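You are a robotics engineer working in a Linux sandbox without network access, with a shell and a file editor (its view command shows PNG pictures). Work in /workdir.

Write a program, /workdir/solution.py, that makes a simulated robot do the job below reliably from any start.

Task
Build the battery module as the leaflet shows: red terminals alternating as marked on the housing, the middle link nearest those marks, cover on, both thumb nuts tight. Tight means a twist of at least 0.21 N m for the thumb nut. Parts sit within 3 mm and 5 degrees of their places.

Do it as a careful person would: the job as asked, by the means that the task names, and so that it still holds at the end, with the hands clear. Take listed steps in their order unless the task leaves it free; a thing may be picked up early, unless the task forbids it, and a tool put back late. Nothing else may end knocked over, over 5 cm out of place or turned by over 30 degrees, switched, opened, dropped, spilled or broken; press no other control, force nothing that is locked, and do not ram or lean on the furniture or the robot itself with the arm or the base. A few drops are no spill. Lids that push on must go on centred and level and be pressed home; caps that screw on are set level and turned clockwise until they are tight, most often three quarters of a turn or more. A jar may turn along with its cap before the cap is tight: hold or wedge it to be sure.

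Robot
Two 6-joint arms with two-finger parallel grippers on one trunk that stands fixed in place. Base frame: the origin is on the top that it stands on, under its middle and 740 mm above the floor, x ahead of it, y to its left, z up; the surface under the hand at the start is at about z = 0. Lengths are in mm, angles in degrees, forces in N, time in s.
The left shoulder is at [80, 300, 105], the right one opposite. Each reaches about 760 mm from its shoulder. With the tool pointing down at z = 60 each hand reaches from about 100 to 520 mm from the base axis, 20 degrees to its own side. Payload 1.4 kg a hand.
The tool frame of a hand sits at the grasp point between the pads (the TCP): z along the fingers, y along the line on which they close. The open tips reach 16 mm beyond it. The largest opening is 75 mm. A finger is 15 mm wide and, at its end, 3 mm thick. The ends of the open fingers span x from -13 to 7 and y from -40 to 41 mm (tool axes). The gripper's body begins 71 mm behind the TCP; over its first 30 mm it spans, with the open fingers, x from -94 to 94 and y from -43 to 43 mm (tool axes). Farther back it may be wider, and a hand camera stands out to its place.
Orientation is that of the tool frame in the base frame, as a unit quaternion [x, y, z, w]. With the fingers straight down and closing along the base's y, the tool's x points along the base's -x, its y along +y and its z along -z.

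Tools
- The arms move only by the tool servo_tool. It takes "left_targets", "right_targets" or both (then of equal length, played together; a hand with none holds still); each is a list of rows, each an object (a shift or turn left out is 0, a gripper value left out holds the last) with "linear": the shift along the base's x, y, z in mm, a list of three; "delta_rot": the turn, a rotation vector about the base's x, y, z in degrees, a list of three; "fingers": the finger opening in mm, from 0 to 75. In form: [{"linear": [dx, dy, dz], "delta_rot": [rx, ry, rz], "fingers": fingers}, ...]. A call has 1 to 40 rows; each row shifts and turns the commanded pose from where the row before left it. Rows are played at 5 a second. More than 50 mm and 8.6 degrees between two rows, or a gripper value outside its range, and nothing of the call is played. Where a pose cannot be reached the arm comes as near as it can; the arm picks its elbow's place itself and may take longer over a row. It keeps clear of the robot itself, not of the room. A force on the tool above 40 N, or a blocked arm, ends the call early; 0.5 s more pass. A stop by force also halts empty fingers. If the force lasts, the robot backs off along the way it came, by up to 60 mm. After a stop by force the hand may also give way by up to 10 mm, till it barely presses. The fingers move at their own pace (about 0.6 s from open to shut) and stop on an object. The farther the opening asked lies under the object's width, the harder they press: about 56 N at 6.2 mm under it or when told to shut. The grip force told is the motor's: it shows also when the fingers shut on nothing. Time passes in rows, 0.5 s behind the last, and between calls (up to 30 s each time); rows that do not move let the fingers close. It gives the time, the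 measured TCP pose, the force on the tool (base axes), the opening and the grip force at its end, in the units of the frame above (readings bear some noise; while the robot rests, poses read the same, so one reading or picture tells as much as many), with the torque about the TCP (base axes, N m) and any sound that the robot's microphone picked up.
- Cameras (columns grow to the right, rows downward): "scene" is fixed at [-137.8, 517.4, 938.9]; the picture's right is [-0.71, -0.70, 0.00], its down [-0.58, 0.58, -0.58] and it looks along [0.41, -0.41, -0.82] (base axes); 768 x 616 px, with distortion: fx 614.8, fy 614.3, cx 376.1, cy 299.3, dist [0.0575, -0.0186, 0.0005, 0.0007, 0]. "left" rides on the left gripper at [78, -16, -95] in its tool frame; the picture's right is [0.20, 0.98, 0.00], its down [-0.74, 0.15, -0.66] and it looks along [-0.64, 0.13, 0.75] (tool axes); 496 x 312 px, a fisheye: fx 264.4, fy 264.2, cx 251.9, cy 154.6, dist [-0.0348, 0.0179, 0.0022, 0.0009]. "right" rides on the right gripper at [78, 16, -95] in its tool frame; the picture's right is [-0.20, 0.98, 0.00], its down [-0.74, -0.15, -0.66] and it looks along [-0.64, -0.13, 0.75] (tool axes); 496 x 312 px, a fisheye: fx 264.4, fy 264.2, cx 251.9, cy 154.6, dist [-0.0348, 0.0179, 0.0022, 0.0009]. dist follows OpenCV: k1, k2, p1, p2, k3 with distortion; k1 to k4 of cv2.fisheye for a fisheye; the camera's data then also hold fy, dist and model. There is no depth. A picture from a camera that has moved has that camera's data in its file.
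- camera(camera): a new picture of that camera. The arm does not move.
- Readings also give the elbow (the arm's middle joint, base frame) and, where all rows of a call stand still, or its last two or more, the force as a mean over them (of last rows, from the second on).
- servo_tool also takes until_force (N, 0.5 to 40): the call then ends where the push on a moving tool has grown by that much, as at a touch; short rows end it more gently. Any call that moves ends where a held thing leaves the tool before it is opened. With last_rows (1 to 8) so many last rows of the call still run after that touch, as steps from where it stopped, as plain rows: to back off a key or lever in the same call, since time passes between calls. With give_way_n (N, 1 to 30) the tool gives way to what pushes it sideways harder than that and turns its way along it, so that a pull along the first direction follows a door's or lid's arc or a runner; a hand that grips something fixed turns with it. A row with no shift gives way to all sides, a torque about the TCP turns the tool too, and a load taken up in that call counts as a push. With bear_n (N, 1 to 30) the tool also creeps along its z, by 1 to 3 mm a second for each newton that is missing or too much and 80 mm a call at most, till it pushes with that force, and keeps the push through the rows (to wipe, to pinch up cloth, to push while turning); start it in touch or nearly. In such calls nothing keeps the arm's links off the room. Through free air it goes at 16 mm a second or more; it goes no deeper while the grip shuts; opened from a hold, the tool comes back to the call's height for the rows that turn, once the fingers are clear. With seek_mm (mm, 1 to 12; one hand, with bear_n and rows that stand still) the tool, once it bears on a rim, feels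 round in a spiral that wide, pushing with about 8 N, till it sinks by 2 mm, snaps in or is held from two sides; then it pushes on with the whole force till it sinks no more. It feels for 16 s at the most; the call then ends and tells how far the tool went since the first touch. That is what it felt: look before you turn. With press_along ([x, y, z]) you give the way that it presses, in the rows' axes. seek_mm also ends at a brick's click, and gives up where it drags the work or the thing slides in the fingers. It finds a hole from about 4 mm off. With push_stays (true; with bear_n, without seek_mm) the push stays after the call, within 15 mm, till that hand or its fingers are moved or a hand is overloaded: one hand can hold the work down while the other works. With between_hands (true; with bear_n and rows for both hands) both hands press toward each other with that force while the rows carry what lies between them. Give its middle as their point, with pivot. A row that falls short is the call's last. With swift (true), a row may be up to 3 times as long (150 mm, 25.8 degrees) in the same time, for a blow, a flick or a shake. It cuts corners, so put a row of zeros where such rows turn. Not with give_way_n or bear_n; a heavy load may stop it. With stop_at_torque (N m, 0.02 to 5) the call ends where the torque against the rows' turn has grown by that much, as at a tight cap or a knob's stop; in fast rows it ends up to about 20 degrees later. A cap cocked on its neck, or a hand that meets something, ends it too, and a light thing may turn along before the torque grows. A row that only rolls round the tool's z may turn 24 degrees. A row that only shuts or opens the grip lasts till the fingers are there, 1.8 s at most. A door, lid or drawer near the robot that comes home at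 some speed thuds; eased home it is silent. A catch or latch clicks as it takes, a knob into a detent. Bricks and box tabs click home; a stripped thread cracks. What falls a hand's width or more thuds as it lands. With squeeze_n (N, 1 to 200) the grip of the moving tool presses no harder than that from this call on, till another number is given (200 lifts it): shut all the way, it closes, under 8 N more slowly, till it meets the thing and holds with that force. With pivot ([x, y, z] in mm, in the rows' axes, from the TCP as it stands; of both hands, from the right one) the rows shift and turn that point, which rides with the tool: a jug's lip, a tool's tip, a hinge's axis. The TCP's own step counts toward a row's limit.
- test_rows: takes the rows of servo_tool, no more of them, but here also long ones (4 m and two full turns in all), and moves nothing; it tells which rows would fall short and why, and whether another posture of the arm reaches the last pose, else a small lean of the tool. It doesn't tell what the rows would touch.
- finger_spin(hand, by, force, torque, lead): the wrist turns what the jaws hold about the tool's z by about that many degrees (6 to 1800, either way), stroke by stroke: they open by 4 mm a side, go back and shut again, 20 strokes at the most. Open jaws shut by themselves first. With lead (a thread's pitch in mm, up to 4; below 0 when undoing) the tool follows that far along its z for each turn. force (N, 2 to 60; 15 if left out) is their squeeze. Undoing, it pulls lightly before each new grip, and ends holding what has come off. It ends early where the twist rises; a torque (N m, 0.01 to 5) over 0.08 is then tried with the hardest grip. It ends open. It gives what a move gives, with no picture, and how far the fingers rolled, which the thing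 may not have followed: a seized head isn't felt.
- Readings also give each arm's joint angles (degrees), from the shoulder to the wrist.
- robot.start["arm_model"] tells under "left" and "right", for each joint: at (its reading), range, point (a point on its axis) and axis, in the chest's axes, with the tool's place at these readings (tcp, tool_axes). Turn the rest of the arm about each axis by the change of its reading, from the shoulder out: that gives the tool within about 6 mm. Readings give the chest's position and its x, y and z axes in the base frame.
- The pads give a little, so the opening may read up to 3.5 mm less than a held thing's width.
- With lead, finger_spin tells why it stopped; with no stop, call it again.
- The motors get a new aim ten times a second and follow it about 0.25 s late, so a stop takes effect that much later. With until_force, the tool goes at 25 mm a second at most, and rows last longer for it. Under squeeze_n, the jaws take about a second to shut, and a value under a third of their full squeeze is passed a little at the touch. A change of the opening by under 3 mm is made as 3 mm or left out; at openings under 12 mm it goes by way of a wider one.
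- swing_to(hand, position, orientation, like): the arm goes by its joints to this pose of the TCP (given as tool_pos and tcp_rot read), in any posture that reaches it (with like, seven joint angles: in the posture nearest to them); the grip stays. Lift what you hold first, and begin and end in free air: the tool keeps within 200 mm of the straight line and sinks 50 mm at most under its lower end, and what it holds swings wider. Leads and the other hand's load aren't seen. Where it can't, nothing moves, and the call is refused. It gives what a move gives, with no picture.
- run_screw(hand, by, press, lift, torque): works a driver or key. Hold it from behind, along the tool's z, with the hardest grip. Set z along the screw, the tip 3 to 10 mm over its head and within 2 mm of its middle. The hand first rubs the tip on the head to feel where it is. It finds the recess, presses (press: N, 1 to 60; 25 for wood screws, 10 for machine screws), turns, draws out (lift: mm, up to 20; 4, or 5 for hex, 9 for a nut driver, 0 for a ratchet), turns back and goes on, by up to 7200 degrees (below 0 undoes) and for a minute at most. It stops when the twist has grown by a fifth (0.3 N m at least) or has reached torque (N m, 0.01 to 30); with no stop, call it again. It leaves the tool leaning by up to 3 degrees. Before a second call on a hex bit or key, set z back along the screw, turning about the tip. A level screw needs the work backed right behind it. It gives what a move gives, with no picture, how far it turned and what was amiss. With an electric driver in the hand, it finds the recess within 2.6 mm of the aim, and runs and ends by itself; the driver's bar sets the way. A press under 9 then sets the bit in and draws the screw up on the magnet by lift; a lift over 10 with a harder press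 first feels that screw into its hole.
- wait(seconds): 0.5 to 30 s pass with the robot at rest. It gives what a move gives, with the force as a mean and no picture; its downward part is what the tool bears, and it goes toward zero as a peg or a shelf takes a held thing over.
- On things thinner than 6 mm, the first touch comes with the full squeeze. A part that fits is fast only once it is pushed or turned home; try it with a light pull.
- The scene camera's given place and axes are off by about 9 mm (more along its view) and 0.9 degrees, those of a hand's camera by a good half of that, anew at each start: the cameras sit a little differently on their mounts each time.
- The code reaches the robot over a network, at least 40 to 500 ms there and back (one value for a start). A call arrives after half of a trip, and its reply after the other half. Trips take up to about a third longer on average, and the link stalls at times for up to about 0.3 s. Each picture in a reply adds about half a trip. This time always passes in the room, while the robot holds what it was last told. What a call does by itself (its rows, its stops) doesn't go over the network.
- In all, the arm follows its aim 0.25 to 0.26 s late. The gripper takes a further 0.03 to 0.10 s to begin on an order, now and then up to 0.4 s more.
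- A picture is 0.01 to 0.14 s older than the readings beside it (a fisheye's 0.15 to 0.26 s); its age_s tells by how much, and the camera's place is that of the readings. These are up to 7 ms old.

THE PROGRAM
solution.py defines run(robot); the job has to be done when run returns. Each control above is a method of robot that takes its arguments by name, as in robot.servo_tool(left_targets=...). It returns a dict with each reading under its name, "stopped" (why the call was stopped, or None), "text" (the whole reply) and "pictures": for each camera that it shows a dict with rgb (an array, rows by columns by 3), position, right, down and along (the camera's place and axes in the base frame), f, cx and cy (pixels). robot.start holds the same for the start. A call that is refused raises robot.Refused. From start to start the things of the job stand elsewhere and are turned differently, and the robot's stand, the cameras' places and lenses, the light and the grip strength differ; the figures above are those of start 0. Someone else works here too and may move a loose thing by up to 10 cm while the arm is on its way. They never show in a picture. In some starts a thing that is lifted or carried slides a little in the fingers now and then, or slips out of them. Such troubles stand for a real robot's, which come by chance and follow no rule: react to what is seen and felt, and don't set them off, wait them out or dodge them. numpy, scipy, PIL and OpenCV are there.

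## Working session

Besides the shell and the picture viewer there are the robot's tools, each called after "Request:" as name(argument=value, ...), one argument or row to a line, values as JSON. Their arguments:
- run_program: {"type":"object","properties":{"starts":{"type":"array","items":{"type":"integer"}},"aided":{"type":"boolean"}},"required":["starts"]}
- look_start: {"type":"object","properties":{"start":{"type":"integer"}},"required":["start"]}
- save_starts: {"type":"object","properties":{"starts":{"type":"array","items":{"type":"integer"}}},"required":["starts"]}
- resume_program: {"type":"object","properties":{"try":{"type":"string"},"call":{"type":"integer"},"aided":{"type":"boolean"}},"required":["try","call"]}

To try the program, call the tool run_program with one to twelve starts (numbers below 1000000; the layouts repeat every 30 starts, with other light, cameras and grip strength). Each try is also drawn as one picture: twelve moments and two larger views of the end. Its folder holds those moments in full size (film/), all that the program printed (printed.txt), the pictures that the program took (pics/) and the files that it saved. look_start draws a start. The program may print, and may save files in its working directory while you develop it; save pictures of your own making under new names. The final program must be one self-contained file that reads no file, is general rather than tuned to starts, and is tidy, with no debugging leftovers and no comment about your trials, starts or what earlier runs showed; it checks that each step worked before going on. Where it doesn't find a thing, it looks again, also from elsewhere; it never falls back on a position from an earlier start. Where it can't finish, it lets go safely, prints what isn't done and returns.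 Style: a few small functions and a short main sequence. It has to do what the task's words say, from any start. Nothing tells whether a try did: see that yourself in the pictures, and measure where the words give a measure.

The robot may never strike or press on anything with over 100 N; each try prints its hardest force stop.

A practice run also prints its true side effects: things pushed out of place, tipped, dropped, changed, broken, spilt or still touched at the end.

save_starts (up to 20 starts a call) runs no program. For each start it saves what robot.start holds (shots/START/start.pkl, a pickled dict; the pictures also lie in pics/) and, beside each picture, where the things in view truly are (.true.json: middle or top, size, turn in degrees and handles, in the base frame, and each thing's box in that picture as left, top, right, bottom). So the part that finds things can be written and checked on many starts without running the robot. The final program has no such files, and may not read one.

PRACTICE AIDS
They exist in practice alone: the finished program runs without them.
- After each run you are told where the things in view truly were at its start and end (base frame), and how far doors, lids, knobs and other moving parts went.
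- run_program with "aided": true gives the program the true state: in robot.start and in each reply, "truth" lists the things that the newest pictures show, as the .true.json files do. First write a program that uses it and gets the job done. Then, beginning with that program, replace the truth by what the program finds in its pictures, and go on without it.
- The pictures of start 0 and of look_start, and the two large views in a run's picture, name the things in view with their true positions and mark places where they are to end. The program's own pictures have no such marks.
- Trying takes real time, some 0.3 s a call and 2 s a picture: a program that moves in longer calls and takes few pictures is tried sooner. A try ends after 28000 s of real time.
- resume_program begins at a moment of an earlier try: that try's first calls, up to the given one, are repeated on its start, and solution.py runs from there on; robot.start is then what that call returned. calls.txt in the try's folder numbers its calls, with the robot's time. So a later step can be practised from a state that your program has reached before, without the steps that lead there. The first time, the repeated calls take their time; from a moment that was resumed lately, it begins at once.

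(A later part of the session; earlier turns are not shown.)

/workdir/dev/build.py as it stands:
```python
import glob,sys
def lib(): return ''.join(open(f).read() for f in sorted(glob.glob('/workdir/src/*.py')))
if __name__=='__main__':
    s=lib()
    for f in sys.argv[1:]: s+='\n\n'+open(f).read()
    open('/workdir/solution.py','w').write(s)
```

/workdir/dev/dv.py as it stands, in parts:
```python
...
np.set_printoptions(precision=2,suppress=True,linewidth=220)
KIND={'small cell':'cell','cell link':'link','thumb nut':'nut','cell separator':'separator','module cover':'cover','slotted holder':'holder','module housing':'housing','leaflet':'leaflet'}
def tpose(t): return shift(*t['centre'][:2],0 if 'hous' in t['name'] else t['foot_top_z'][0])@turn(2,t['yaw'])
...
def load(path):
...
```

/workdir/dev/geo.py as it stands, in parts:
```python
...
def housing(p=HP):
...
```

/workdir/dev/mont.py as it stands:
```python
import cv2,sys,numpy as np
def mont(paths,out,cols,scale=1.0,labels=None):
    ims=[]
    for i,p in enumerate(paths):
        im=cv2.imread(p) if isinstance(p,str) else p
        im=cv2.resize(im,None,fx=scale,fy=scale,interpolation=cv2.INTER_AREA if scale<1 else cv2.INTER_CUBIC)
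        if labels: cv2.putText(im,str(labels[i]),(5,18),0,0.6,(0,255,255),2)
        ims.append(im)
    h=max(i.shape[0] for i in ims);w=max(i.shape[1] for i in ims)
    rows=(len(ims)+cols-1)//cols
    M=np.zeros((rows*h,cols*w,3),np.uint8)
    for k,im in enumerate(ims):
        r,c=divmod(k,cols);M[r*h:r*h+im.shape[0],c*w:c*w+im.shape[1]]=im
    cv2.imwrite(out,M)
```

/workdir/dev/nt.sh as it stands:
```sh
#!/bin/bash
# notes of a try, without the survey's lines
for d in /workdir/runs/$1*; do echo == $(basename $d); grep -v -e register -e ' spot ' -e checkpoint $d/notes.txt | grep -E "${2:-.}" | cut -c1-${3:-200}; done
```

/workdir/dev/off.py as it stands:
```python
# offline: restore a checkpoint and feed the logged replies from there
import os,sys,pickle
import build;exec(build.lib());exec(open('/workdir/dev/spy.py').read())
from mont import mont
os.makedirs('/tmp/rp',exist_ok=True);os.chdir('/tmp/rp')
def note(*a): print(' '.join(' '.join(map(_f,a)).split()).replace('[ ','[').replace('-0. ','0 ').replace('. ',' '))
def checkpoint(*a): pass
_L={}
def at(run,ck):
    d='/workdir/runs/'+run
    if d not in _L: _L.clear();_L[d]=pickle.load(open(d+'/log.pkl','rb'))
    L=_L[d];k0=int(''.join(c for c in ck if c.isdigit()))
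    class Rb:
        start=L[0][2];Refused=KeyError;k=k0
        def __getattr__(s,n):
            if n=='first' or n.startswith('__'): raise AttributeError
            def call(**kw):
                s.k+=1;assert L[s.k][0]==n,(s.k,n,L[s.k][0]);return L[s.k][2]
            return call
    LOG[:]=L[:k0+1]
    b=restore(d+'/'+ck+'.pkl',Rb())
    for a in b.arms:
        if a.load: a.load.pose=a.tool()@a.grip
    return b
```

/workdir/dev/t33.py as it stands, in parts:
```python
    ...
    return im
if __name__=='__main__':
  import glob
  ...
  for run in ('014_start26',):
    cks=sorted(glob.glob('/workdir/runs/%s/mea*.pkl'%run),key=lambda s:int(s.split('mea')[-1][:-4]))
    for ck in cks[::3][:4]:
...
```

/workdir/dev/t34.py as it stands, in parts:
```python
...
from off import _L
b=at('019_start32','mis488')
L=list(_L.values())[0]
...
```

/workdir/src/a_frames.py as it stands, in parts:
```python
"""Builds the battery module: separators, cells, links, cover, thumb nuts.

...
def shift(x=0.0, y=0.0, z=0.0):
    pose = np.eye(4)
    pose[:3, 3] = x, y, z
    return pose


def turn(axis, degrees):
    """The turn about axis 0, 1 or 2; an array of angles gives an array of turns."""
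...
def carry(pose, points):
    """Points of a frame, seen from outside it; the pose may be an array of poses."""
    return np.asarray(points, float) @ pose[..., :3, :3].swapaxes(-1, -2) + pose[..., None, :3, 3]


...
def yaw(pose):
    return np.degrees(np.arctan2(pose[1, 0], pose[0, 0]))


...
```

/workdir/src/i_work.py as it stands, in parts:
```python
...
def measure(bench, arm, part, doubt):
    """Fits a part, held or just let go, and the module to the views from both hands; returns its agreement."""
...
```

```bash
cd /workdir/dev; ./nt.sh 020_start68 'measure link|miss' 200 | awk -F'[[ ]' '$2>=745 && $2<=756'; cat > ev.py <<'E'
# replay all in-hand measures and compare with the truth
from off import *
from off import _L
import glob,re,off
G=globals()
def note(*a): pass
def show(*a): pass
NAME={'separator':'separator','cell':'small cell','link':'link','cover':'cover','nut':'nut'}
MID={'separator':46.9,'cell':54,'link':8.6,'cover':12.6,'nut':8}
def cases(run,limit=4):
    ks=sorted(int(re.findall(r'mea(\d+)',f)[0]) for f in glob.glob('/workdir/runs/%s/mea*.pkl'%run))
    grips=[int(l[1:].split()[0]) for l in open('/workdir/runs/%s/notes.txt'%run) if ' gripped ' in l]
    last=None
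    for k in ks:
        g=max(x for x in grips if x<k)
        if g!=last: last=g;n=0;nominal=None
        n+=1
        if n>limit: continue
        b=at(run,'mea%d'%k);arm=[a for a in b.arms if a.load]
        if not arm: continue
        arm=arm[0]
        if nominal is None: nominal=arm.grip;prev=[nominal]
        L=list(_L.values())[0];tr=L[k+1][2].get('truth',[])+L[k+2][2].get('truth',[])
        h=[t for t in L[0][2]['truth'] if 'housing' in t['name']][0]
        H=shift(*h['centre'][:2])@turn(2,h['yaw'])
        if abs((yaw(H)-yaw(b.housing.pose)+180)%360-180)>90: H=H@turn(2,180)
        c=carry(H@inv(b.housing.pose)@arm.load.pose,(0,0,MID[arm.load.kind]))[0]
        tr=[t for t in tr if NAME[arm.load.kind] in t['name'] and norm(t['centre']-c)<25]
        if tr and c[2]>70: yield k,b,arm,nominal,prev,H,tr[0]
def error(b,arm,H,t):
    p=H@inv(b.housing.pose)@arm.load.pose;kind=arm.load.kind
    e=carry(p,(0,0,MID[kind]))[0]-t['centre'];e=inv(H)[:3,:3]@e
    dy=0 if kind=='nut' else (yaw(p)-t['yaw']+90)%180-90
    return np.r_[e,dy,np.degrees(np.arccos(min(1,p[2,2])))-t['tilt']]
RUNS=['019_start32','019_start42','019_start44','020_start66','020_start68','020_start89']
def report(rows):
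    for kind in NAME:
        E=np.array([e for k,e,q in rows if k==kind]);Q=[q for k,e,q in rows if k==kind]
        if len(E): print('%-9s n=%d rms'%(kind,len(E)),np.sqrt((E**2).mean(0)).round(2),'max',abs(E).max(0).round(1),'q %.2f..%.2f'%(min(Q),np.median(Q)),flush=True)
if __name__=='__main__':
    rows=[]
    for run in RUNS:
        for k,b,arm,nominal,prev,H,t in cases(run):
            closing=abs(inv(arm.grip)[:3,1]);q=measure(b,arm,arm.load,np.r_[3-closing,1+2*closing])
            rows.append((arm.load.kind,error(b,arm,H,t),q))
    report(rows)
E
export OMP_NUM_THREADS=1 OPENBLAS_NUM_THREADS=1; time timeout 570 python3 ev.py
```

```text
[750 c2268 r2096] measure link 0.64 [(80, 111), (119, 265), (24, 43), (155, 231)] [0 1.3 -6.6 -4 0 0 ] [-0.2 1.8 -6.6 -2.2 0.1 0 ] [-0.1 -0.4 -0.2 -0.1 0 0 ] [-0.3 -0.2 -0.1 0 0 0 ]
[750 c2268 r2096] miss [2.17 1.48 -6.46 -2.28 0.34 0.36]
[754 c2277 r2105] measure link 0.63 [(74, 110), (107, 244), (29, 46), (163, 233)] [0 -0.6 -0.4 2 0 0 ] [-0.1 0.1 0 1.4 0.1 0 ] [0 -0.3 -0.3 -0.1 0 0 ] [0 0.2 -0.3 0 0 0 ]
[754 c2277 r2105] miss [-0.57 0.38 0.85 1.56 0.08 -0.09]
measure separator 0.85 [(66, 72), (293, 452), (30, 34), (203, 269)] [0 0 0 0 0 -0.] [0 0 1.7 -0.2 0.1 -0.3] [0 -0.3 -0.1 -0.1 0 0 ] [0.2 -0.7 -0.3 0 -0.1 0.1]
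measure separator 0.81 [(59, 69), (291, 412), (33, 36), (198, 277)] [0 1.1 -1.7 2 0 0 ] [-0.1 0 -1.7 1.1 0 -0.4] [-0.1 0 -0.1 0 0 0 ] [0.3 -0.3 -0.2 0 -0.1 0.1]
measure separator 0.87 [(65, 71), (269, 416), (29, 29), (120, 158)] [0 0.6 -2.5 2 0 0 ] [0.1 0.1 -1.4 0.3 0.1 -0.4] [-0.1 0 0.1 0 0 0 ] [0.6 -0.6 0.5 0 0 0.1]
measure cell 0.68 [(108, 160), (61, 85), (21, 21), (191, 259)] [0 -0.4 -0.9 0 0 0 ] [-0.8 -0.3 -0.6 0.1 0.3 -0.9] [-0.5 0.5 -0.1 0.1 0.1 0 ] [-0.1 0.3 0.3 0 0 0 ]
measure cell 0.62 [(102, 159), (144, 204), (12, 18), (176, 248)] [0 0 0 0 0 0.] [0.6 -0.2 0 -0.1 -0.4 0.4] [0 0.2 0.3 0.1 0 0 ] [-0.3 -0.3 -0.1 0 0 0 ]
measure cell 0.65 [(66, 120), (20, 20), (74, 85), (183, 216)] [3.8 0 -7 0 -2 0 ] [2.8 -0.2 -7.7 0.1 -1.9 -0.2] [0 -0.8 1.1 0 0.1 -0.1] [-0.3 0.4 0.1 0.1 0 0 ]
measure cell 0.72 [(75, 121), (10, 11), (67, 69), (184, 213)] [0 0 0 0 0 0.] [0 0.1 -0.3 0.1 -0.3 0.1] [-0.2 -0.4 0.1 0 0 0 ] [0.2 0.4 -0.1 0.1 0 0 ]
measure cell 0.55 [(47, 97), (38, 54), (64, 99), (162, 208)] [1.4 0 0.1 0 0 0 ] [0.5 0.3 0 0.2 0.4 -0.1] [0 0.3 0.2 0.1 0.1 -0.1] [0.6 0.1 0.1 0 -0.1 0.1]
measure cell 0.70 [(86, 131), (10, 11), (73, 88), (266, 322)] [0 0 -1.4 0 0 0 ] [-0.3 -0.4 -2.1 -0.5 0.3 0 ] [0.3 -0.9 -0.2 -0.1 0 -0.1] [-0.4 -0.1 -0.3 0 0.1 0 ]
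measure cell 0.67 [(85, 132), (51, 92), (60, 75), (244, 304)] [0 0 0 0 0 -0.] [0.8 0.1 -0.4 0.1 -0.8 -0.1] [-0.2 0.1 0 0 0.1 0 ] [-0.4 -0.1 0 0 0.1 0 ]
measure cell 0.65 [(83, 132), (48, 89), (58, 76), (243, 304)] [0 0 0 0 0 -0.] [-0.6 -0.1 0.1 0 0 0.1] [-0.1 0.1 -0.5 0 0.1 0 ] [-0.4 -0.3 0 0 0.1 0 ]
measure cell 0.70 [(95, 142), (36, 64), (49, 56), (166, 249)] [0 -1.6 -5.4 -2 0 0 ] [0.1 1.3 -5.8 -0.3 0.1 -0.2] [-0.1 0.3 -0.1 0.1 0 0.1] [-0.3 0.3 0.2 0 0.1 0 ]
measure cell 0.70 [(95, 142), (25, 51), (42, 46), (173, 253)] [0 0 0 0 0 -0.] [0 -0.1 0 0.1 0.1 -0.1] [0.2 0.1 0.3 0.1 0 -0.1] [-0.2 -0.2 0 0 0 0 ]
measure cell 0.61 [(91, 145), (79, 159), (38, 60), (172, 246)] [0 0 0 0 0 0.] [0.4 -0.1 0.1 -0.2 -0.3 0.3] [0.2 -0.1 0 0 -0.1 0 ] [-0.4 -0.1 0 0 0.1 0 ]
measure link 0.66 [(71, 99), (177, 321), (28, 43), (185, 247)] [0 -1.4 -1.1 -8 0 0 ] [0.1 -0.3 -0.1 -3.1 0 -0.3] [0 0 -0.1 0 0 0 ] [-0.2 0.1 0.2 0 0.1 0 ]
measure link 0.62 [(67, 99), (174, 325), (25, 42), (175, 247)] [0 -0.6 -0.2 -6 0 0 ] [0 0.2 0.2 0 0 0 ] [0 -0.1 0 0 0 0 ] [-0.1 -0.1 0.1 0 0 0 ]
measure link 0.67 [(76, 102), (82, 143), (22, 37), (149, 242)] [0 -1 -3.1 -4 0 0 ] [0.1 -0.1 -2.1 -1.4 -0.2 -0.2] [0 -0.1 0 0 0 0 ] [-0.3 -0.1 0.4 0 0.1 0.1]
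measure link 0.55 [(44, 82), (130, 171), (31, 46), (161, 237)] [0.6 0 2 0 2 0 ] [1.2 0.4 1.8 0.1 0.5 -0.7] [-0.1 -0.1 0 0 0 0 ] [0.1 -0.3 0.1 0 0 -0.1]
measure cover 0.51 [(107, 212), (58, 111), (37, 62), (78, 136)] [0 0.3 -0.4 -2 0 0 ] [0.3 0.7 0 -1 -0.2 0.1] [-0.2 0.3 -1.1 0 0.1 0.1] [-0.4 -0.7 0.6 -0.1 0 0 ]
measure nut 0.58 [(26, 36), (132, 189), (8, 16), (123, 186)] [-0.1 0.1 0.4 2 3.5 0 ] [0.4 -0.1 0.6 0 1 0 ] [0.3 -0.2 -0.1 0 -0.1 0 ] [-1.4 0.1 -0.1 0 0.2 0.1]
measure separator 0.86 [(75, 80), (186, 359), (32, 37), (202, 306)] [0 -1.5 -1.7 -2 0 0 ] [0.1 0.8 -1.9 -0.8 0 0 ] [0.1 0.1 0 0 0 0 ] [-0.6 -0.1 0.4 0 0.1 0 ]
measure separator 0.84 [(71, 76), (171, 293), (29, 36), (190, 311)] [0 -3.5 -8.4 -2 0 0 ] [0.3 -2.2 -5.1 -1.2 0 0 ] [-0.3 0.1 0 0 0.1 0 ] [-0.2 0.2 0 0 0 0 ]
measure separator 0.86 [(80, 84), (103, 234), (23, 29), (268, 384)] [0 -21.3 1.3 -8 0 0 ] [-0.2 -21.2 -1 -1.3 -0.1 -0.4] [-0.1 0.4 0.2 0.1 0 0.1] [0.1 0.2 0.2 0 -0.1 0 ]
measure separator 0.86 [(77, 84), (94, 187), (32, 34), (255, 354)] [0 -0.5 0 -2 0 0 ] [-0.1 0.1 -0.1 0.5 0 -0.1] [0.4 -0.3 0 -0.1 -0.1 -0.1] [-0.2 -1 0 -0.1 0 -0.1]
measure cell 0.59 [(86, 162), (53, 89), (41, 44), (242, 353)] [0 1.3 -0.5 0 0 0 ] [-0.6 1.3 -0.3 0.1 0.2 0.3] [0.3 0.4 0 0.1 -0.1 0 ] [-0.1 0.3 0.3 0 0 0.1]
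measure cell 0.57 [(94, 165), (111, 204), (37, 57), (238, 346)] [0 0 0 0 0 -0.] [0.8 -0.6 0.4 0.5 -0.5 -0.4] [0.1 -0.1 -0.2 0 0 0 ] [0.4 0.4 0.3 0 -0.1 0.1]
measure cell 0.64 [(129, 193), (27, 34), (33, 50), (196, 277)] [-0.2 0 0.8 0 2 0 ] [0.6 -0.5 0.4 0 1.8 -0.2] [0.4 0.4 -0.8 0 0 -0.1] [-0.4 0.3 0.4 0.1 0.1 0 ]
measure cell 0.67 [(133, 191), (28, 36), (35, 52), (188, 278)] [1.6 0 -0.3 0 -2 0 ] [1.4 -0.1 1 0.1 -0.4 0.1] [0.5 0.8 -1.7 0 0 -0.1] [-0.3 0.5 0.1 0.1 0 0 ]
measure cell 0.48 [(55, 132), (52, 65), (58, 95), (182, 269)] [1.6 0 -0.3 0 -2 0 ] [0.4 0.5 -0.2 0.6 -1.4 -0.2] [0.1 0.2 0.2 0.1 0 -0.1] [0.4 -0.2 0 0 -0.1 0 ]
measure cell 0.53 [(60, 139), (43, 50), (71, 100), (183, 266)] [0 0 0 0 0 0.] [0.2 -0.1 0.2 0 0 -0.1] [0.1 0.3 -0.1 0.1 0 -0.1] [-0.2 -0.1 0.2 0 0.1 0 ]
measure cell 0.37 [(42, 108), (15, 35), (45, 118), (202, 286)] [0 17.8 -1.9 8 0 0 ] [-2.2 16.4 -1.6 6.9 1.4 1.1] [0.8 -0.1 -0.1 0 -0.2 -0.2] [-0.4 -0.4 0.1 0 0.1 0 ]
measure cell 0.34 [(41, 116), (17, 36), (44, 128), (199, 286)] [0 29.7 -4.9 15 0 0 ] [-0.2 27.9 -5.2 14 0.3 0.6] [1.1 0 -0.3 -0.1 -0.3 -0.1] [-0.4 -0.3 0.3 0 0.1 0 ]
measure cell 0.45 [(55, 110), (13, 26), (38, 90), (218, 311)] [0.2 5.1 -3.7 4 -0.1 0.1] [-2 0.3 -4.4 1.6 1.2 0.1] [0.4 -0.1 0 0 -0.1 -0.1] [-0.1 0.1 0.1 0 0 -0.1]
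measure cell 0.68 [(80, 110), (0, 0), (37, 53), (174, 205)] [-0.1 -10.6 -2.3 -8 0.2 -0.4] [0 -12.1 -4.2 -8.3 0.8 -0.7] [-0.7 -0.7 -0.5 0 -0.1 -0.1] [-0.6 0.2 0 0 0.1 -0.1]
measure cell 0.67 [(74, 107), (0, 0), (32, 43), (171, 205)] [-0.1 -0.8 0.6 0 0 0 ] [0.7 -0.4 -0.2 -0.6 0 -0.3] [-0.4 0.1 -0.1 0 0 0 ] [0 0.2 0.4 0 0 0 ]
measure cell 0.63 [(89, 148), (12, 14), (56, 76), (162, 224)] [-3 0 0.1 0 2 0 ] [-1.8 0.7 1.8 -0.2 0.1 0 ] [-0.5 2.6 1.1 0.4 0 0.1] [-0.7 -0.3 0.8 0.1 0.1 0.1]
measure cell 0.56 [(60, 111), (45, 70), (37, 55), (163, 221)] [0.7 0 -0.7 0 0 0 ] [0.8 -0.5 -0.2 -0.1 0.5 1.1] [0 0 0 0 0 0.] [-0.3 -0.2 -0.3 0 0 0 ]
measure cell 0.58 [(62, 109), (48, 69), (36, 52), (152, 216)] [0 0 0 0 0 0.] [-0.4 0 0.2 0.1 0.6 0 ] [0.3 0.2 -0.5 0 -0.1 0.1] [-0.3 -0.5 0 0 0 0.1]
measure cell 0.60 [(103, 190), (129, 189), (48, 56), (217, 275)] [0 -0.7 -1.2 0 0 0 ] [-0.1 -1.8 -2.1 -0.3 -0.2 0.1] [0.5 -0.8 -1.4 0 0.1 -0.1] [0.2 0.2 0.3 0 0 0.1]
measure cell 0.58 [(98, 189), (116, 193), (48, 54), (218, 275)] [0 0 0 0 0 -0.] [-0.1 -0.3 -0.5 0.1 0 0.1] [0.3 -0.8 -0.2 -0.1 0 -0.1] [-0.2 0.1 -0.2 0 0 0 ]
measure cell 0.66 [(114, 172), (34, 37), (29, 37), (153, 228)] [1.4 0 0.3 0 0 0 ] [1.4 0 0.5 0 0.6 0.3] [-0.3 0.9 -1.3 0.1 0.2 -0.1] [-0.3 -0.1 -0.1 0 0 0 ]
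measure cell 0.67 [(113, 173), (30, 33), (35, 39), (163, 228)] [0 0 0 0 0 -0.] [0.5 -0.2 0.5 -0.1 -0.2 0.3] [0.1 0.5 -0.8 0 0 -0.1] [-0.2 0 -0.3 0 0 0 ]
measure cell 0.54 [(76, 131), (51, 83), (34, 66), (154, 221)] [0 0 0 0 0 -0.] [-0.6 0.3 0.1 0.1 1.3 -0.1] [-0.1 0 0 0 0 0 ] [-0.2 -0.1 -0.1 0 0 0 ]
measure cell 0.56 [(61, 116), (50, 76), (40, 56), (156, 219)] [1.6 0 -0.2 0 -2 0 ] [1.1 0.2 0.4 0.2 -1 0.2] [0 0.1 -0.1 0 0 0 ] [-0.3 0 -0.1 0 0 0 ]
measure link 0.66 [(73, 99), (72, 132), (19, 32), (111, 162)] [0 -1.1 -1.9 -2 0 0 ] [0.6 -0.8 -1.4 -2.3 -0.2 -0.5] [0.7 -0.1 -0.1 0 -0.1 -0.1] [0.1 0.3 -0.2 0 0 0 ]
measure link 0.44 [(32, 58), (101, 132), (16, 42), (142, 224)] [1.3 0 0.5 0 0 0 ] [1.7 -0.3 1.1 0.2 -0.4 0.5] [-0.2 0 -0.2 0 0 0 ] [0.2 -0.1 0 0 0 0 ]
measure link 0.43 [(26, 58), (71, 106), (20, 41), (141, 223)] [-0.9 0 -0.9 0 2 0 ] [0.7 0 -0.3 0 2.8 -0.5] [0.3 0 0.1 0 -0.1 0 ] [0 0.1 -0.3 0 0 0 ]
measure link 0.51 [(29, 58), (85, 122), (24, 38), (130, 222)] [-1.3 0 -0.5 0 0 0 ] [-0.5 0.1 0.3 0 -1.5 0.2] [0 -0.1 -0.1 0 0 0 ] [0.1 -0.2 -0.3 0 0 -0.1]
measure link 0.61 [(70, 100), (107, 210), (14, 29), (181, 232)] [0 1.3 0.6 0 0 0 ] [0 0 0.4 -1.1 0.1 -0.4] [-0.1 0.1 0 0.1 0 0 ] [-0.5 -0.4 -0.1 0 0 0.1]
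measure cover 0.45 [(106, 208), (66, 123), (35, 98), (113, 149)] [0 0.5 -2.2 2 0 0 ] [-0.6 -1 -1.3 0.5 -0.2 -0.3] [0.1 -0.3 0.1 0 0 0 ] [-0.1 0.1 -0.2 0 0 0 ]
measure nut 0.64 [(30, 39), (41, 65), (8, 12), (107, 150)] [1.1 3.9 -2.9 0 0 0 ] [0.5 2.6 -1.8 1 -1 0 ] [0.5 -0.2 0.2 -0.1 -0.2 -0.1] [0.1 0 0 0 0 0 ]
measure nut 0.53 [(22, 32), (128, 197), (15, 29), (123, 182)] [0 0.2 1.4 1.9 -0.5 0 ] [-0.4 -1 1.2 0.2 0.1 0 ] [-0.4 0.1 0.4 0.1 0.1 0 ] [-0.5 -0.5 0.4 -0.1 0 0 ]
measure separator 0.85 [(62, 69), (276, 423), (34, 35), (191, 274)] [0 -2.2 -0.9 -2 0 0 ] [-0.2 -1.3 0.3 -0.4 -0.1 0 ] [0 -0.3 -0.1 -0.1 0 0 ] [0.3 0.3 -0.1 0 -0.1 0 ]
measure separator 0.85 [(60, 69), (234, 373), (32, 32), (186, 260)] [0 -1.3 -0.6 -2 0 0 ] [0 0.8 -0.2 -0.4 0 -0.2] [0 0.1 0 0 0 0 ] [0.1 -0.4 -0.2 -0.1 0 0 ]
measure separator 0.86 [(62, 69), (244, 361), (34, 34), (186, 259)] [0 -3 -7.6 -4 0 0 ] [0 -0.3 -10.6 -1.7 -0.1 -0.1] [-0.2 0 0 0 0.1 0 ] [0.1 0.2 0 0 0 0 ]
measure separator 0.84 [(61, 69), (254, 359), (33, 35), (184, 257)] [0 -0.1 -2.2 0 0 0 ] [0 0.5 -0.9 -0.1 0.2 0 ] [-0.2 0 0.1 0 0 0 ] [0 -0.2 -0.4 0 -0.1 0.1]
measure cell 0.67 [(101, 163), (36, 48), (98, 128), (267, 327)] [0 0 -10.9 0 -2 0 ] [-0.6 0.2 -13.4 0.2 0.3 0 ] [-0.1 0.8 -0.4 0.1 0 0 ] [0 -0.3 -0.3 -0.1 0 0 ]
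measure cell 0.71 [(116, 171), (27, 32), (105, 133), (276, 331)] [0 0 0 0 0 0.] [-0.3 -0.2 0.4 0.1 0.1 -0.1] [-0.4 0.8 -0.4 0.1 -0.1 0.2] [-0.3 -0.2 -0.2 0 0.1 0 ]
measure cell 0.68 [(119, 169), (79, 109), (70, 101), (260, 310)] [1.6 0 1.3 0 -2 0 ] [-1.3 0.4 1.1 0.1 -0.7 0.2] [0.3 0.3 -0.6 0.1 -0.1 0 ] [0.5 0.2 0 0 -0.1 0 ]
measure cell 0.68 [(114, 167), (75, 109), (73, 99), (261, 311)] [0 0 0 0 0 -0.] [-0.6 0.3 0 0 0.3 0 ] [0.1 0 -0.7 0 0 0 ] [-0.1 -0.1 -0.2 0 0 0 ]
measure cell 0.67 [(116, 184), (43, 48), (72, 90), (187, 236)] [0.6 0 -3.1 0 0 0 ] [-0.7 0.2 -2.7 0.2 0.6 -0.3] [0.4 -0.5 -1.3 -0.1 0 -0.1] [0.6 -0.2 -0.4 -0.1 -0.1 -0.1]
measure cell 0.71 [(124, 167), (108, 145), (54, 76), (170, 216)] [0.5 0 -0.9 0 0 0 ] [0.8 -0.3 -0.8 -0.3 -1 0.2] [0.1 -0.1 0.5 0 0 0 ] [0.4 0.6 0.2 0.1 0 -0.1]
measure cell 0.51 [(52, 115), (33, 62), (39, 53), (223, 291)] [0 -1.3 1.5 0 0 0 ] [1.3 -1.2 1.1 0.1 -0.5 0.6] [0.1 0.4 0.1 0.1 -0.1 0 ] [0.1 0.5 0.4 0 -0.1 0.1]
measure cell 0.46 [(50, 114), (97, 187), (46, 88), (222, 289)] [0 0 0 0 0 0.] [-0.6 1 0 0 0.2 -0.2] [0.1 0.1 -0.1 0 0 0 ] [-0.1 0 0 0 0 0 ]
measure cell 0.63 [(103, 181), (166, 247), (54, 62), (0, 0)] [0 -0.2 1 0 0 0 ] [-0.1 0.3 0 -0.1 0.1 0.1] [-0.1 -0.5 -0.1 -0.1 0 0 ] [0.6 0.6 -1 0 0 -0.1]
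measure cell 0.63 [(108, 189), (35, 37), (75, 95), (199, 264)] [1.7 0 -1 0 0 0 ] [1.9 0.1 -1 0.1 -0.5 0.2] [-0.1 0.3 -1.1 0 0.1 0 ] [0.1 0.1 -0.2 0 0 0 ]
measure cell 0.58 [(103, 188), (36, 38), (65, 92), (195, 261)] [0 0 0 0 0 0.] [0.6 0 0.5 0.1 -0.1 0.3] [0 0.3 -0.8 0 0.1 -0.1] [0.1 0.4 -0.2 0 0 0 ]
measure cell 0.64 [(90, 133), (61, 88), (46, 73), (189, 246)] [0 0 0 0 0 0.] [-0.2 0.6 0 0.3 0.9 -0.3] [0.1 0 0.1 0 -0.1 0.1] [0.4 0 0.2 0 0 0 ]
measure link 0.51 [(33, 58), (95, 126), (21, 40), (133, 175)] [-0.5 0 0 0 2 0 ] [0.2 0.1 0.2 -0.1 0.8 -0.2] [0.1 -0.2 -0.1 0 0 0 ] [-0.2 -0.1 0 0 0 0 ]
measure link 0.52 [(34, 59), (79, 96), (25, 46), (135, 213)] [1 0 3.7 0 2 0 ] [0.9 0.4 4 0 -1 0 ] [0 0.1 -0.1 0 0 0.1] [0.9 -0.2 0.2 0 -0.2 0 ]
measure link 0.56 [(34, 57), (68, 100), (21, 33), (152, 201)] [0.4 0 0.9 0 0 0 ] [0.4 -0.2 1.6 -0.2 0.4 -0.1] [-0.1 0.4 -0.3 0.1 0 0 ] [-0.2 -0.1 0.1 0 0 0 ]
measure cover 0.50 [(52, 124), (36, 40), (91, 151), (208, 265)] [-5.2 0 -4.4 0 2 0 ] [-4.3 -0.4 -5.1 -0.5 0.3 -0.3] [0 -1.4 -2 -0.3 0 0.1] [-0.7 0.1 0.1 0 0.1 0 ]
measure cover 0.47 [(53, 124), (34, 38), (79, 149), (204, 270)] [0 0 0 0 0 -0.] [-0.6 0.3 -0.1 -0.3 0.1 0 ] [0.6 -0.4 -1.2 -0.1 -0.1 0 ] [-0.4 -0.1 -0.1 0 0.1 0 ]
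measure nut 0.54 [(24, 38), (162, 199), (12, 22), (88, 127)] [0.1 0.2 0.8 -5.2 3 0 ] [0.1 0.8 0.8 -1.9 1.1 -0.1] [0 0.3 0 0 0 0 ] [0 -0.2 -0.1 0 0 0 ]
measure nut 0.60 [(28, 38), (150, 191), (14, 23), (99, 133)] [0.7 1.1 -0.5 0 0 0 ] [0.6 1.1 -0.4 1.1 -0.7 -0.1] [-0.1 0.4 -0.2 0.1 0 0 ] [0.1 -0.4 -0.1 -0.1 0 0 ]
measure nut 0.57 [(29, 41), (61, 86), (12, 22), (175, 230)] [-0.1 0.1 -0.9 1.7 1 0 ] [0.2 -0.6 -1.5 0.2 1 0.1] [0.3 -0.3 0.1 0 0 0 ] [0.4 -0.5 0.1 0 -0.1 -0.1]
measure separator 0.90 [(69, 74), (326, 452), (50, 51), (199, 253)] [0 -0.9 -2.9 0 0 0 ] [-0.1 0.6 -2.3 1 0.1 0.2] [-0.1 0 0.1 0 0 0 ] [-0.4 0.2 0.4 0.1 0 0 ]
measure separator 0.81 [(63, 74), (329, 463), (37, 41), (216, 275)] [0 -1.9 0.6 0 0 0 ] [0 -1.6 1.4 -1.3 -0.1 0.3] [0.1 0.1 0.2 0 0 0 ] [-0.2 0.1 0.8 0 0 0 ]
measure separator 0.81 [(72, 78), (226, 336), (32, 43), (180, 221)] [0 3.2 -8.9 2 0 0 ] [-0.2 2.9 -9.7 1.1 0 0.2] [0 0 0 0 0 0.] [-0.2 0.8 0.6 0.2 0 0 ]
measure separator 0.84 [(70, 77), (192, 291), (39, 45), (173, 219)] [0 2.5 -0.8 2 0 0 ] [0 0 -0.4 -0.1 0.1 0.1] [0 -0.1 0 0 0 0 ] [0.1 0 -0.1 0 0 0 ]
measure cell 0.56 [(70, 145), (87, 125), (43, 48), (187, 272)] [0 -2.5 2.7 -4 0 0 ] [1 0.7 0.7 -0.7 -0.8 1.5] [-0.1 0.6 -1 0 -0.1 0 ] [-0.4 0.4 0.2 0.1 0.1 0 ]
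measure cell 0.61 [(70, 137), (77, 104), (48, 48), (186, 272)] [0 -2.1 1.8 -2 0.1 0 ] [-1.6 1.2 0.9 0.2 0.9 -0.6] [0 0.5 -0.8 0 -0.1 -0.1] [0.3 -0.2 0.3 0 0 0 ]
measure cell 0.53 [(73, 145), (213, 283), (39, 58), (168, 270)] [0 -2.6 0.9 -2 0 0 ] [1.2 -1 0 -0.3 -0.6 0.7] [-0.1 0.1 0 0 0 0 ] [-0.4 -0.3 0 0 0.1 0 ]
measure cell 0.69 [(127, 179), (133, 196), (28, 38), (35, 37)] [0.5 0 -0.9 0 0 0 ] [1 -0.2 -0.7 -0.1 -0.1 0.3] [0.1 0.3 0.4 0.2 0 -0.1] [0.2 0.9 0.8 0 0.2 -0.3]
measure cell 0.69 [(125, 177), (137, 196), (28, 37), (34, 36)] [0.5 0 -0.9 0 0 0 ] [0.8 -0.6 -0.7 -0.1 0.1 0.3] [-0.5 -0.1 0.9 0.1 0 -0.1] [-0.3 1.3 -0.3 0.1 0 -0.2]
measure cell 0.63 [(93, 161), (100, 136), (59, 74), (201, 282)] [0 1.3 -4.9 0 0 0 ] [-2.4 0.1 -4.1 -0.3 1.2 1 ] [0.7 0.3 -0.4 0 -0.2 -0.1] [0 0.5 0.9 0.1 -0.1 0 ]
measure cell 0.69 [(103, 163), (84, 113), (59, 65), (212, 282)] [0 0 0 0 0 0.] [-0.4 -0.4 0.1 0 0 0.8] [0.4 -0.1 -0.1 0 0 -0.1] [-0.4 -0.4 -0.3 -0.1 0.1 0 ]
measure cell 0.61 [(97, 163), (163, 245), (43, 60), (211, 282)] [0 0 0 0 0 0.] [0 -0.1 0.1 0.1 -0.1 -0.1] [0.3 0.1 0.1 0 0 -0.1] [0 -0.5 0 -0.1 0 -0.1]
measure cell 0.65 [(82, 134), (86, 162), (35, 38), (61, 78)] [-1.6 0 0.1 0 2 0 ] [-0.1 1.2 0.6 0.4 0.4 0.3] [0.8 1.6 -0.1 0.1 -0.1 0.2] [-0.9 0.2 1.5 0.1 0.3 0.1]
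measure cell 0.53 [(43, 131), (32, 55), (75, 85), (152, 202)] [0 1 -1.7 0 0 0 ] [-2 0.5 -1.2 -0.4 0.8 0.3] [0.8 0.1 0 0 -0.2 -0.1] [0.1 0.3 -0.2 0 0 0 ]
measure cell 0.51 [(40, 130), (25, 47), (74, 85), (150, 205)] [0 0 0 0 0 -0.] [-0.8 -0.8 0.1 -0.4 0.5 0 ] [0.3 0 0 0 0 0 ] [0.1 -0.1 -0.6 -0.1 0 0 ]
measure cell 0.48 [(55, 129), (98, 155), (36, 51), (144, 185)] [0 5.3 2 4 0 0.1] [1.8 1.3 -0.3 1 -1.2 -0.7] [0.1 -0.5 -0.1 -0.1 0 0 ] [-0.2 0.2 -0.2 0 0 -0.1]
measure cell 0.66 [(109, 166), (0, 0), (30, 36), (186, 266)] [1.4 0 -0.3 0 0 0 ] [1.5 0.8 -0.6 0.2 0.1 0.4] [0.6 -0.7 1.1 0.1 0 -0.1] [0.8 0.4 -0.2 0.1 -0.1 0.1]
measure cell 0.60 [(74, 144), (33, 66), (48, 51), (200, 261)] [0 1.7 -8.4 2 0 0 ] [1.3 0.3 -7.8 0.3 -0.3 1.9] [0.3 0.1 0.1 0 -0.1 0 ] [-0.1 0 0.3 0 0 0 ]
measure cell 0.71 [(96, 143), (25, 48), (46, 49), (198, 262)] [0 0 0 0 0 -0.] [0.3 0.1 -0.1 0 0.1 0.7] [0.5 0 0.2 0 0 0 ] [-0.2 -0.3 -0.3 0 0 0 ]
measure cell 0.63 [(95, 150), (45, 133), (44, 62), (196, 278)] [0 0 0 0 0 -0.] [0.2 -0.3 0.4 -0.6 -0.2 -0.1] [0.2 -0.1 0.1 0 -0.1 0 ] [-0.3 0.4 -0.1 0.1 0 0 ]
measure cell 0.63 [(97, 150), (43, 125), (35, 52), (198, 267)] [0 0 0 0 0 -0.] [0 0.1 -0.1 0 0 0.2] [0 -0.3 0.1 -0.1 0 0 ] [0.1 0 0.1 0 0 0 ]
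measure link 0.67 [(76, 102), (63, 127), (34, 55), (138, 181)] [0 0.4 -0.9 0 0 0 ] [0.3 -0.5 -0.2 0.7 -0.4 0.3] [0.1 -0.1 0.1 0 0 0 ] [0.1 0.4 0.2 0.1 0 0 ]
measure link 0.64 [(77, 102), (98, 196), (20, 41), (176, 279)] [0 -0.9 0.4 0 0 0 ] [-0.1 0.1 1.3 -1 0.2 0 ] [-0.1 0.1 0 0 0 0 ] [0.4 0.2 0.2 0 -0.1 0 ]
measure link 0.45 [(31, 62), (10, 18), (13, 26), (148, 224)] [0 0 0 0 0 -0.] [0.4 0.2 0.7 0.3 -0.1 0.2] [0 0.1 0.3 0 0 0 ] [0.5 0.4 0.5 0.1 -0.1 0 ]
measure cover 0.54 [(118, 213), (64, 115), (55, 101), (187, 258)] [0 0.3 0.4 -2 0 0 ] [-0.1 0.2 1.2 0.5 -0.1 -0.3] [0 0.1 -0.3 0 0 0 ] [0.6 -0.5 0 0 -0.1 0.1]
measure nut 0.54 [(24, 36), (1, 7), (4, 9), (177, 265)] [1.8 0.5 -4.8 2.1 -7.7 0 ] [0 1.1 -5.7 0 2.2 0 ] [0.6 0.3 0.1 0.1 0 -0.1] [-0.3 0.4 -0.2 0.1 0 0 ]
measure nut 0.45 [(19, 39), (5, 12), (7, 11), (180, 265)] [1.4 0.4 0.6 2.1 -7.7 0.1] [0 -0.1 1 2 -7.7 0 ] [0.2 0.5 -0.2 0.1 -0.1 0.1] [-0.8 0.3 -0.1 0 0.1 0.1]
measure nut 0.45 [(18, 41), (8, 16), (9, 11), (178, 266)] [3.6 1 0.4 2.1 -7.7 0.1] [0.3 0.3 -0.1 1.8 2.5 0.1] [0 0.1 -0.3 0 0 0 ] [-0.4 -0.4 -0.3 -0.1 0 0 ]
measure nut 0.62 [(27, 37), (12, 18), (6, 8), (178, 266)] [0.6 0.2 -0.4 -0.5 1.9 -0.1] [-1.7 -0.1 -0.1 -2.8 9 -0.1] [0.1 0 -0.3 0 0 0 ] [-0.6 0 -0.1 0 0.1 0.1]
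measure separator 0.89 [(80, 83), (182, 346), (36, 39), (239, 311)] [0 0.6 0.8 0 0 0 ] [-0.1 0.6 0.6 0.1 0 -0.1] [-0.2 -0.2 -0.2 -0.1 0 0 ] [-0.5 -0.3 -0.1 0 0.1 -0.1]
measure separator 0.86 [(78, 82), (229, 366), (43, 50), (187, 257)] [0 -1.2 -1.6 0 0 0 ] [-0.1 -0.5 -2.2 0.6 0 -0.1] [-0.2 -0.3 -0.1 -0.1 0 0 ] [-0.7 1 0 0.2 0.1 0 ]
measure separator 0.89 [(84, 86), (137, 247), (30, 34), (208, 279)] [0 3.4 2.3 0 0 0 ] [0 2.5 1.9 -0.3 0.1 -0.1] [-0.2 -0.1 -0.2 0 0.1 0 ] [-0.7 -0.3 -0.1 0 0.1 -0.1]
measure separator 0.88 [(81, 86), (126, 262), (37, 40), (206, 262)] [0 0 0 0 0 -0.] [-0.1 0 -0.3 0.4 0 -0.1] [0 0 0.3 0 -0.1 0 ] [-0.3 -0.2 -0.4 0 0.1 0 ]
measure cell 0.66 [(94, 136), (79, 112), (25, 35), (152, 223)] [0 0.5 -0.9 0 0 0 ] [-1.4 -0.2 -0.2 0.4 -0.2 3.4] [0.5 0 -0.3 0 -0.1 0 ] [-0.4 -0.2 0.4 0 0 0 ]
measure cell 0.54 [(61, 134), (65, 97), (34, 34), (161, 226)] [-0.1 -1.3 -1.2 -2 0.1 0 ] [1.7 -0.7 0.1 -0.5 -0.3 -2.2] [-0.6 -0.2 0 -0.1 0.2 0 ] [-0.3 -0.1 -0.1 0 0 0 ]
measure cell 0.49 [(60, 135), (72, 99), (27, 35), (154, 226)] [0 -1.7 -0.3 -2 0 0 ] [-1.1 -0.5 0.1 -0.1 0.7 0.9] [0.2 -0.2 -0.3 0 -0.1 0 ] [0.3 -0.4 0.2 0 -0.1 0 ]
measure cell 0.62 [(89, 133), (162, 272), (25, 44), (152, 222)] [0 -0.9 -0.5 0 0 0 ] [0.1 0.5 0.3 0.9 -0.1 -0.3] [0.1 -0.1 -0.4 -0.1 0 0 ] [-0.2 0.4 0.5 0.1 0 0.1]
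measure cell 0.55 [(82, 161), (56, 88), (24, 24), (203, 261)] [0 -0.5 -1.3 0 0 0 ] [-1.4 -0.2 -1.4 -0.4 0.8 -0.1] [0.1 0.3 -0.4 0 0 0 ] [-0.6 0.4 0.1 0 0.1 0.1]
measure cell 0.55 [(83, 161), (38, 61), (23, 23), (206, 264)] [0 0 0 0 0 0.] [-0.5 -0.6 0.5 0.1 0.1 0.1] [0.4 0 -0.8 -0.1 0 -0.1] [-0.1 0.2 -0.1 0 0 0 ]
measure cell 0.40 [(63, 160), (116, 192), (11, 17), (194, 249)] [0 0 0 0 0 0.] [-1.7 -0.8 0.2 -0.2 1 0.6] [0.1 0.1 0.1 0 0 0 ] [0.2 0.1 -0.1 0 0 0 ]
measure cell 0.48 [(74, 161), (113, 185), (15, 18), (192, 247)] [0 0 0 0 0 0.] [-0.3 0 -0.1 0 0 0.6] [0 0 0 0 0 -0.] [0.2 0 0 0 0 0 ]
measure cell 0.69 [(133, 196), (55, 71), (47, 55), (79, 91)] [0 -0.3 -2 0 0 0 ] [-0.9 0.9 -2 1 0.1 0.1] [-0.8 0.5 -0.6 0 0 -0.1] [0.2 -0.2 0.9 0 0 0 ]
measure cell 0.70 [(134, 196), (54, 70), (48, 57), (77, 91)] [0 0 0 0 0 0.] [-0.5 0.2 0.8 0 0 0 ] [-0.5 0.5 -0.8 0 0 0 ] [0 0 0.6 0.1 0 0 ]
measure cell 0.45 [(44, 121), (36, 70), (32, 40), (193, 247)] [0 -3.3 3.2 -4 0 0 ] [0.2 -1.4 0.8 -1.1 0 -0.2] [0.2 0.3 -0.3 0 0 0 ] [-0.5 0.1 0 0 0.1 0 ]
measure cell 0.51 [(77, 134), (92, 201), (22, 52), (189, 245)] [0 3.1 0.1 2 0 0 ] [2 0.7 -0.3 0.4 -0.6 3 ] [0.2 -0.1 -0.2 0 0 0 ] [0.1 -0.2 -0.2 0 0 0 ]
measure cell 0.54 [(75, 130), (78, 196), (29, 56), (182, 246)] [0 0 0 0 0 0.] [-0.8 0 0.1 -0.1 0.2 -0.9] [-0.2 0 0 0 0.1 0 ] [0.3 -0.2 -0.3 0 0 0 ]
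measure cell 0.80 [(172, 209), (0, 0), (42, 50), (132, 163)] [-0.2 0 1 0 0 0 ] [-1.1 -0.1 0 -0.1 0.4 0.2] [0 -0.3 0 0.2 0.1 0 ] [0.1 0.2 0.4 0 0 0.1]
measure cell 0.56 [(53, 123), (46, 81), (46, 47), (172, 231)] [0 -0.4 1.4 0 0 0 ] [-0.3 -0.7 2.2 -0.8 0.2 0 ] [0 0.1 -0.1 0 0 0 ] [0.1 0.4 0.5 0.1 0 -0.1]
measure cell 0.54 [(59, 125), (154, 269), (42, 55), (159, 224)] [0 2.7 -6.6 2 0 0 ] [1.9 2 -6.3 1.3 -0.8 2.8] [0 0 -0.3 0 -0.1 0 ] [-0.5 0.3 0.3 0.1 0 0.1]
measure cell 0.63 [(82, 131), (146, 230), (42, 59), (158, 225)] [-0.1 -1.4 1.3 -2 0.1 0 ] [-0.8 -0.6 0.6 -1.2 0.5 0 ] [-0.3 -0.2 -0.1 0 0 0 ] [-0.3 0.3 0.1 0 0.1 0 ]
measure cell 0.52 [(63, 141), (143, 236), (44, 55), (154, 222)] [0 0 0 0 0 0.] [-0.1 0.6 0 0.2 0 0.3] [0 0.1 -0.1 0 0 0 ] [-0.1 0 0 0 0 0 ]
measure cell 0.71 [(95, 140), (14, 20), (63, 76), (278, 372)] [-0.8 0 -4.9 0 2 0 ] [1.1 1.1 -5.9 0.2 -0.6 -0.1] [0.6 -2.3 0.5 0.3 -0.1 0.1] [0 -0.4 -0.9 -0.1 0.1 0 ]
measure cell 0.62 [(92, 141), (50, 92), (48, 76), (272, 356)] [1.4 0 0 0 0 0 ] [1 0 -0.4 0.1 -0.1 0.3] [-0.3 -0.1 0.9 0.1 0.1 0 ] [0 0.1 -0.5 0 0 0 ]
measure cell 0.63 [(92, 144), (48, 96), (52, 76), (277, 355)] [0 0 0 0 0 0.] [-0.4 0 0.3 -0.1 -0.9 0.2] [0 0.1 -0.9 -0.1 0 -0.1] [0.1 0 -0.1 0 0 0 ]
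measure link 0.64 [(79, 111), (121, 265), (24, 43), (157, 232)] [0 1.3 -6.6 -4 0 0 ] [-0.2 1.8 -6.6 -2.2 0.1 0.1] [-0.1 -0.4 -0.2 -0.1 0 0 ] [-0.4 -0.2 0 0 0.1 0 ]
measure link 0.62 [(74, 110), (107, 244), (29, 46), (159, 233)] [0 -0.6 -0.4 2 0 0 ] [-0.1 0.1 0 1.4 0.1 0 ] [0.1 -0.1 -0.2 0 0 0 ] [0.2 0.1 -0.2 0 0 0 ]
measure link 0.68 [(80, 101), (103, 183), (13, 29), (164, 244)] [0 -1.6 -2.8 -2 0 0 ] [-0.1 -1.5 -2.4 -1 0 -0.2] [-0.1 -0.2 0.1 0 0 0 ] [-0.2 0.6 -0.1 0.1 0 0 ]
measure link 0.62 [(68, 102), (103, 203), (15, 26), (167, 238)] [0 0.3 -0.3 -2 0 0 ] [-0.1 0.1 0 -0.1 0 -0.1] [-0.1 -0.1 -0.1 0 0 0 ] [0 -0.1 0 0 0 0 ]
measure link 0.70 [(81, 101), (64, 125), (28, 46), (70, 133)] [0 0 0 0 0 -0.] [0.1 0.3 0.4 1.3 -0.5 -0.2] [0 0.4 0.3 0.1 0 0 ] [-0.2 0.6 0.5 0.2 0 0 ]
measure cover 0.38 [(85, 207), (59, 103), (24, 70), (109, 149)] [0 -0.5 -1.6 8 0 0 ] [0.1 0 -0.9 6.6 0.5 -1.1] [0.2 -0.1 -0.4 0 -0.1 0 ] [0.7 0.2 0.2 0.1 -0.1 -0.1]
measure cover 0.38 [(83, 208), (58, 104), (25, 70), (111, 150)] [0 3.3 0.3 10 0 0 ] [0.1 0.4 -0.8 7.1 0.5 -1 ] [0.2 -0.3 -0.6 -0.1 -0.1 0 ] [0.9 0.4 0.3 0.1 -0.1 -0.2]
measure cover 0.35 [(77, 209), (32, 96), (25, 69), (113, 152)] [-0.1 3.3 0.7 8 0.1 0 ] [0.2 2.6 0.6 5.6 0.2 -0.3] [-0.3 0.2 0.1 0.1 0.1 0 ] [0 -0.2 0.2 0 0 0 ]
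measure cover 0.37 [(80, 209), (32, 92), (27, 71), (111, 151)] [0 1.7 -0.1 5 0.1 0 ] [0.2 0.8 0.4 0.6 0.3 0.1] [-0.2 0.2 0.1 0.1 0.1 0 ] [-0.1 -0.2 0.1 0 0 0.1]
measure cover 0.36 [(80, 209), (31, 91), (22, 68), (106, 148)] [0 1.4 -0.1 4 0.1 0 ] [-0.1 0.4 0.2 -0.1 -0.1 -0.1] [0.2 0.1 -0.5 0 -0.1 0 ] [0 -0.4 0 -0.1 -0.1 0.1]
measure cover 0.36 [(79, 209), (31, 91), (24, 68), (106, 147)] [0 1.7 -0.1 5 0.1 0.1] [-0.2 0.6 0.2 0.1 0 -0.1] [0.1 0 -0.5 0 -0.1 0 ] [0.1 -0.6 0.1 -0.1 -0.1 0.1]
measure cover 0.39 [(85, 208), (31, 94), (27, 68), (102, 144)] [0 1.3 -0.1 4 0.1 0 ] [0.3 0.1 0.2 -0.4 0.1 -0.4] [0.2 0.1 -0.6 0 0 -0.1] [0 -0.4 0.2 -0.1 0 0.1]
measure cover 0.39 [(82, 208), (31, 94), (28, 68), (103, 145)] [0 1.7 -0.1 5 0.1 0 ] [0.3 0.4 0.2 -0.1 0.1 -0.4] [0.2 0.1 -0.6 0 0 -0.1] [0 -0.6 0.2 -0.1 0 0 ]
measure nut 0.53 [(30, 41), (22, 50), (4, 16), (101, 127)] [1.8 -3.1 -0.5 0 0 0 ] [2.2 -3.2 -0.4 -1.5 -0.6 0 ] [0.2 -0.1 0.2 0 -0.1 -0.1] [-0.2 0.8 0 0.1 0.1 -0.1]
measure nut 0.58 [(30, 41), (30, 48), (4, 9), (97, 122)] [-0.3 0.5 -0.1 1.7 1 0 ] [0 0 -0.1 -0.1 0.1 0 ] [-0.1 0.2 -0.1 0.1 0.1 0.1] [0.2 0.6 -0.2 0.1 0 -0.1]
measure nut 0.58 [(24, 36), (116, 194), (9, 13), (143, 162)] [2.3 0.6 1.5 2.1 -7.7 0 ] [1.2 0.8 0.5 0.6 -0.8 0 ] [0.1 -0.1 0.1 0 0 0 ] [0 -0.1 0.5 0.1 0 -0.1]
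measure separator 0.87 [(68, 75), (233, 422), (46, 48), (190, 274)] [0 -1.7 -6.9 0 0 0 ] [-0.1 -1.2 -5.5 -0.1 0.1 0 ] [-0.2 -0.1 0 0 0.1 0 ] [0 0.6 0.3 0.1 0 0 ]
measure separator 0.87 [(69, 76), (275, 455), (38, 40), (196, 284)] [0 2.1 -6.3 2 0 0 ] [0 1.3 -5 1.2 0 0 ] [0.1 0 0.1 0 0 0 ] [0.3 0 0.3 0 0 0 ]
measure separator 0.84 [(70, 79), (185, 334), (42, 46), (175, 235)] [0 1.1 -2.6 0 0 0 ] [0 1.5 -1.6 0.5 0.1 0 ] [0.1 -0.1 -0.1 0 0 0 ] [-0.1 0.9 0.5 0.2 0 0 ]
measure cell 0.70 [(116, 170), (92, 142), (53, 63), (186, 237)] [0 0 0 0 0 0.] [0.4 0.1 0.5 0 0.1 0.4] [0.4 0.9 0 0.1 -0.1 -0.1] [-0.1 0.7 0.5 0.2 0 0 ]
measure cell 0.72 [(117, 168), (81, 125), (57, 66), (188, 236)] [0 0.4 0.9 0 0 0 ] [0.1 0.5 0.6 0.2 0 -0.1] [0.3 0.7 -0.4 0.1 -0.1 -0.1] [-0.1 0.1 0.5 0 0 0 ]
measure cell 0.70 [(119, 172), (188, 273), (43, 51), (192, 236)] [0 1.3 0.5 0 0 0 ] [-0.1 0.6 0.4 0.1 0.1 0.1] [0.1 0.3 0.1 0.1 0 0 ] [0.2 -0.2 1.1 0.1 0 -0.1]
measure cell 0.65 [(85, 132), (45, 86), (59, 82), (122, 156)] [0 -3.1 0.1 -2 0 0 ] [-0.6 -0.9 -1.4 0.3 0.7 0 ] [0.3 0 0.4 0 0 0 ] [-0.2 0.6 -0.2 0.1 0 0 ]
measure cell 0.63 [(89, 137), (92, 201), (31, 46), (126, 153)] [0 -2.6 1 -2 0 0 ] [-0.2 -0.5 -0.1 -0.5 0 -0.4] [-0.1 0.2 0.3 0.1 -0.1 0.1] [-0.1 0 0.2 0 0 0 ]
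separator n=22 rms [0.46 0.43 0.99 0.27 0.55] max [0.9 1.3 3.9 0.6 1.7] q 0.81..0.86
cell      n=85 rms [1.43 1.93 0.89 1.14 1.29] max [ 5.5 14.2  3.   3.4  9.9] q 0.34..0.63
link      n=20 rms [0.52 0.52 0.61 0.45 1.26] max [1.1 1.2 1.2 1.  2.7] q 0.43..0.62
cover     n=9 rms [0.76 0.39 0.5  0.77 5.06] max [1.3 1.  1.  1.3 8.6] q 0.36..0.45
nut       n=13 rms [1.8  0.84 0.29 0.   2.71] max [3.9 1.4 0.5 0.  6.8] q 0.45..0.57
real	2m44.068s
user	2m42.186s
sys	0m1.478s
```

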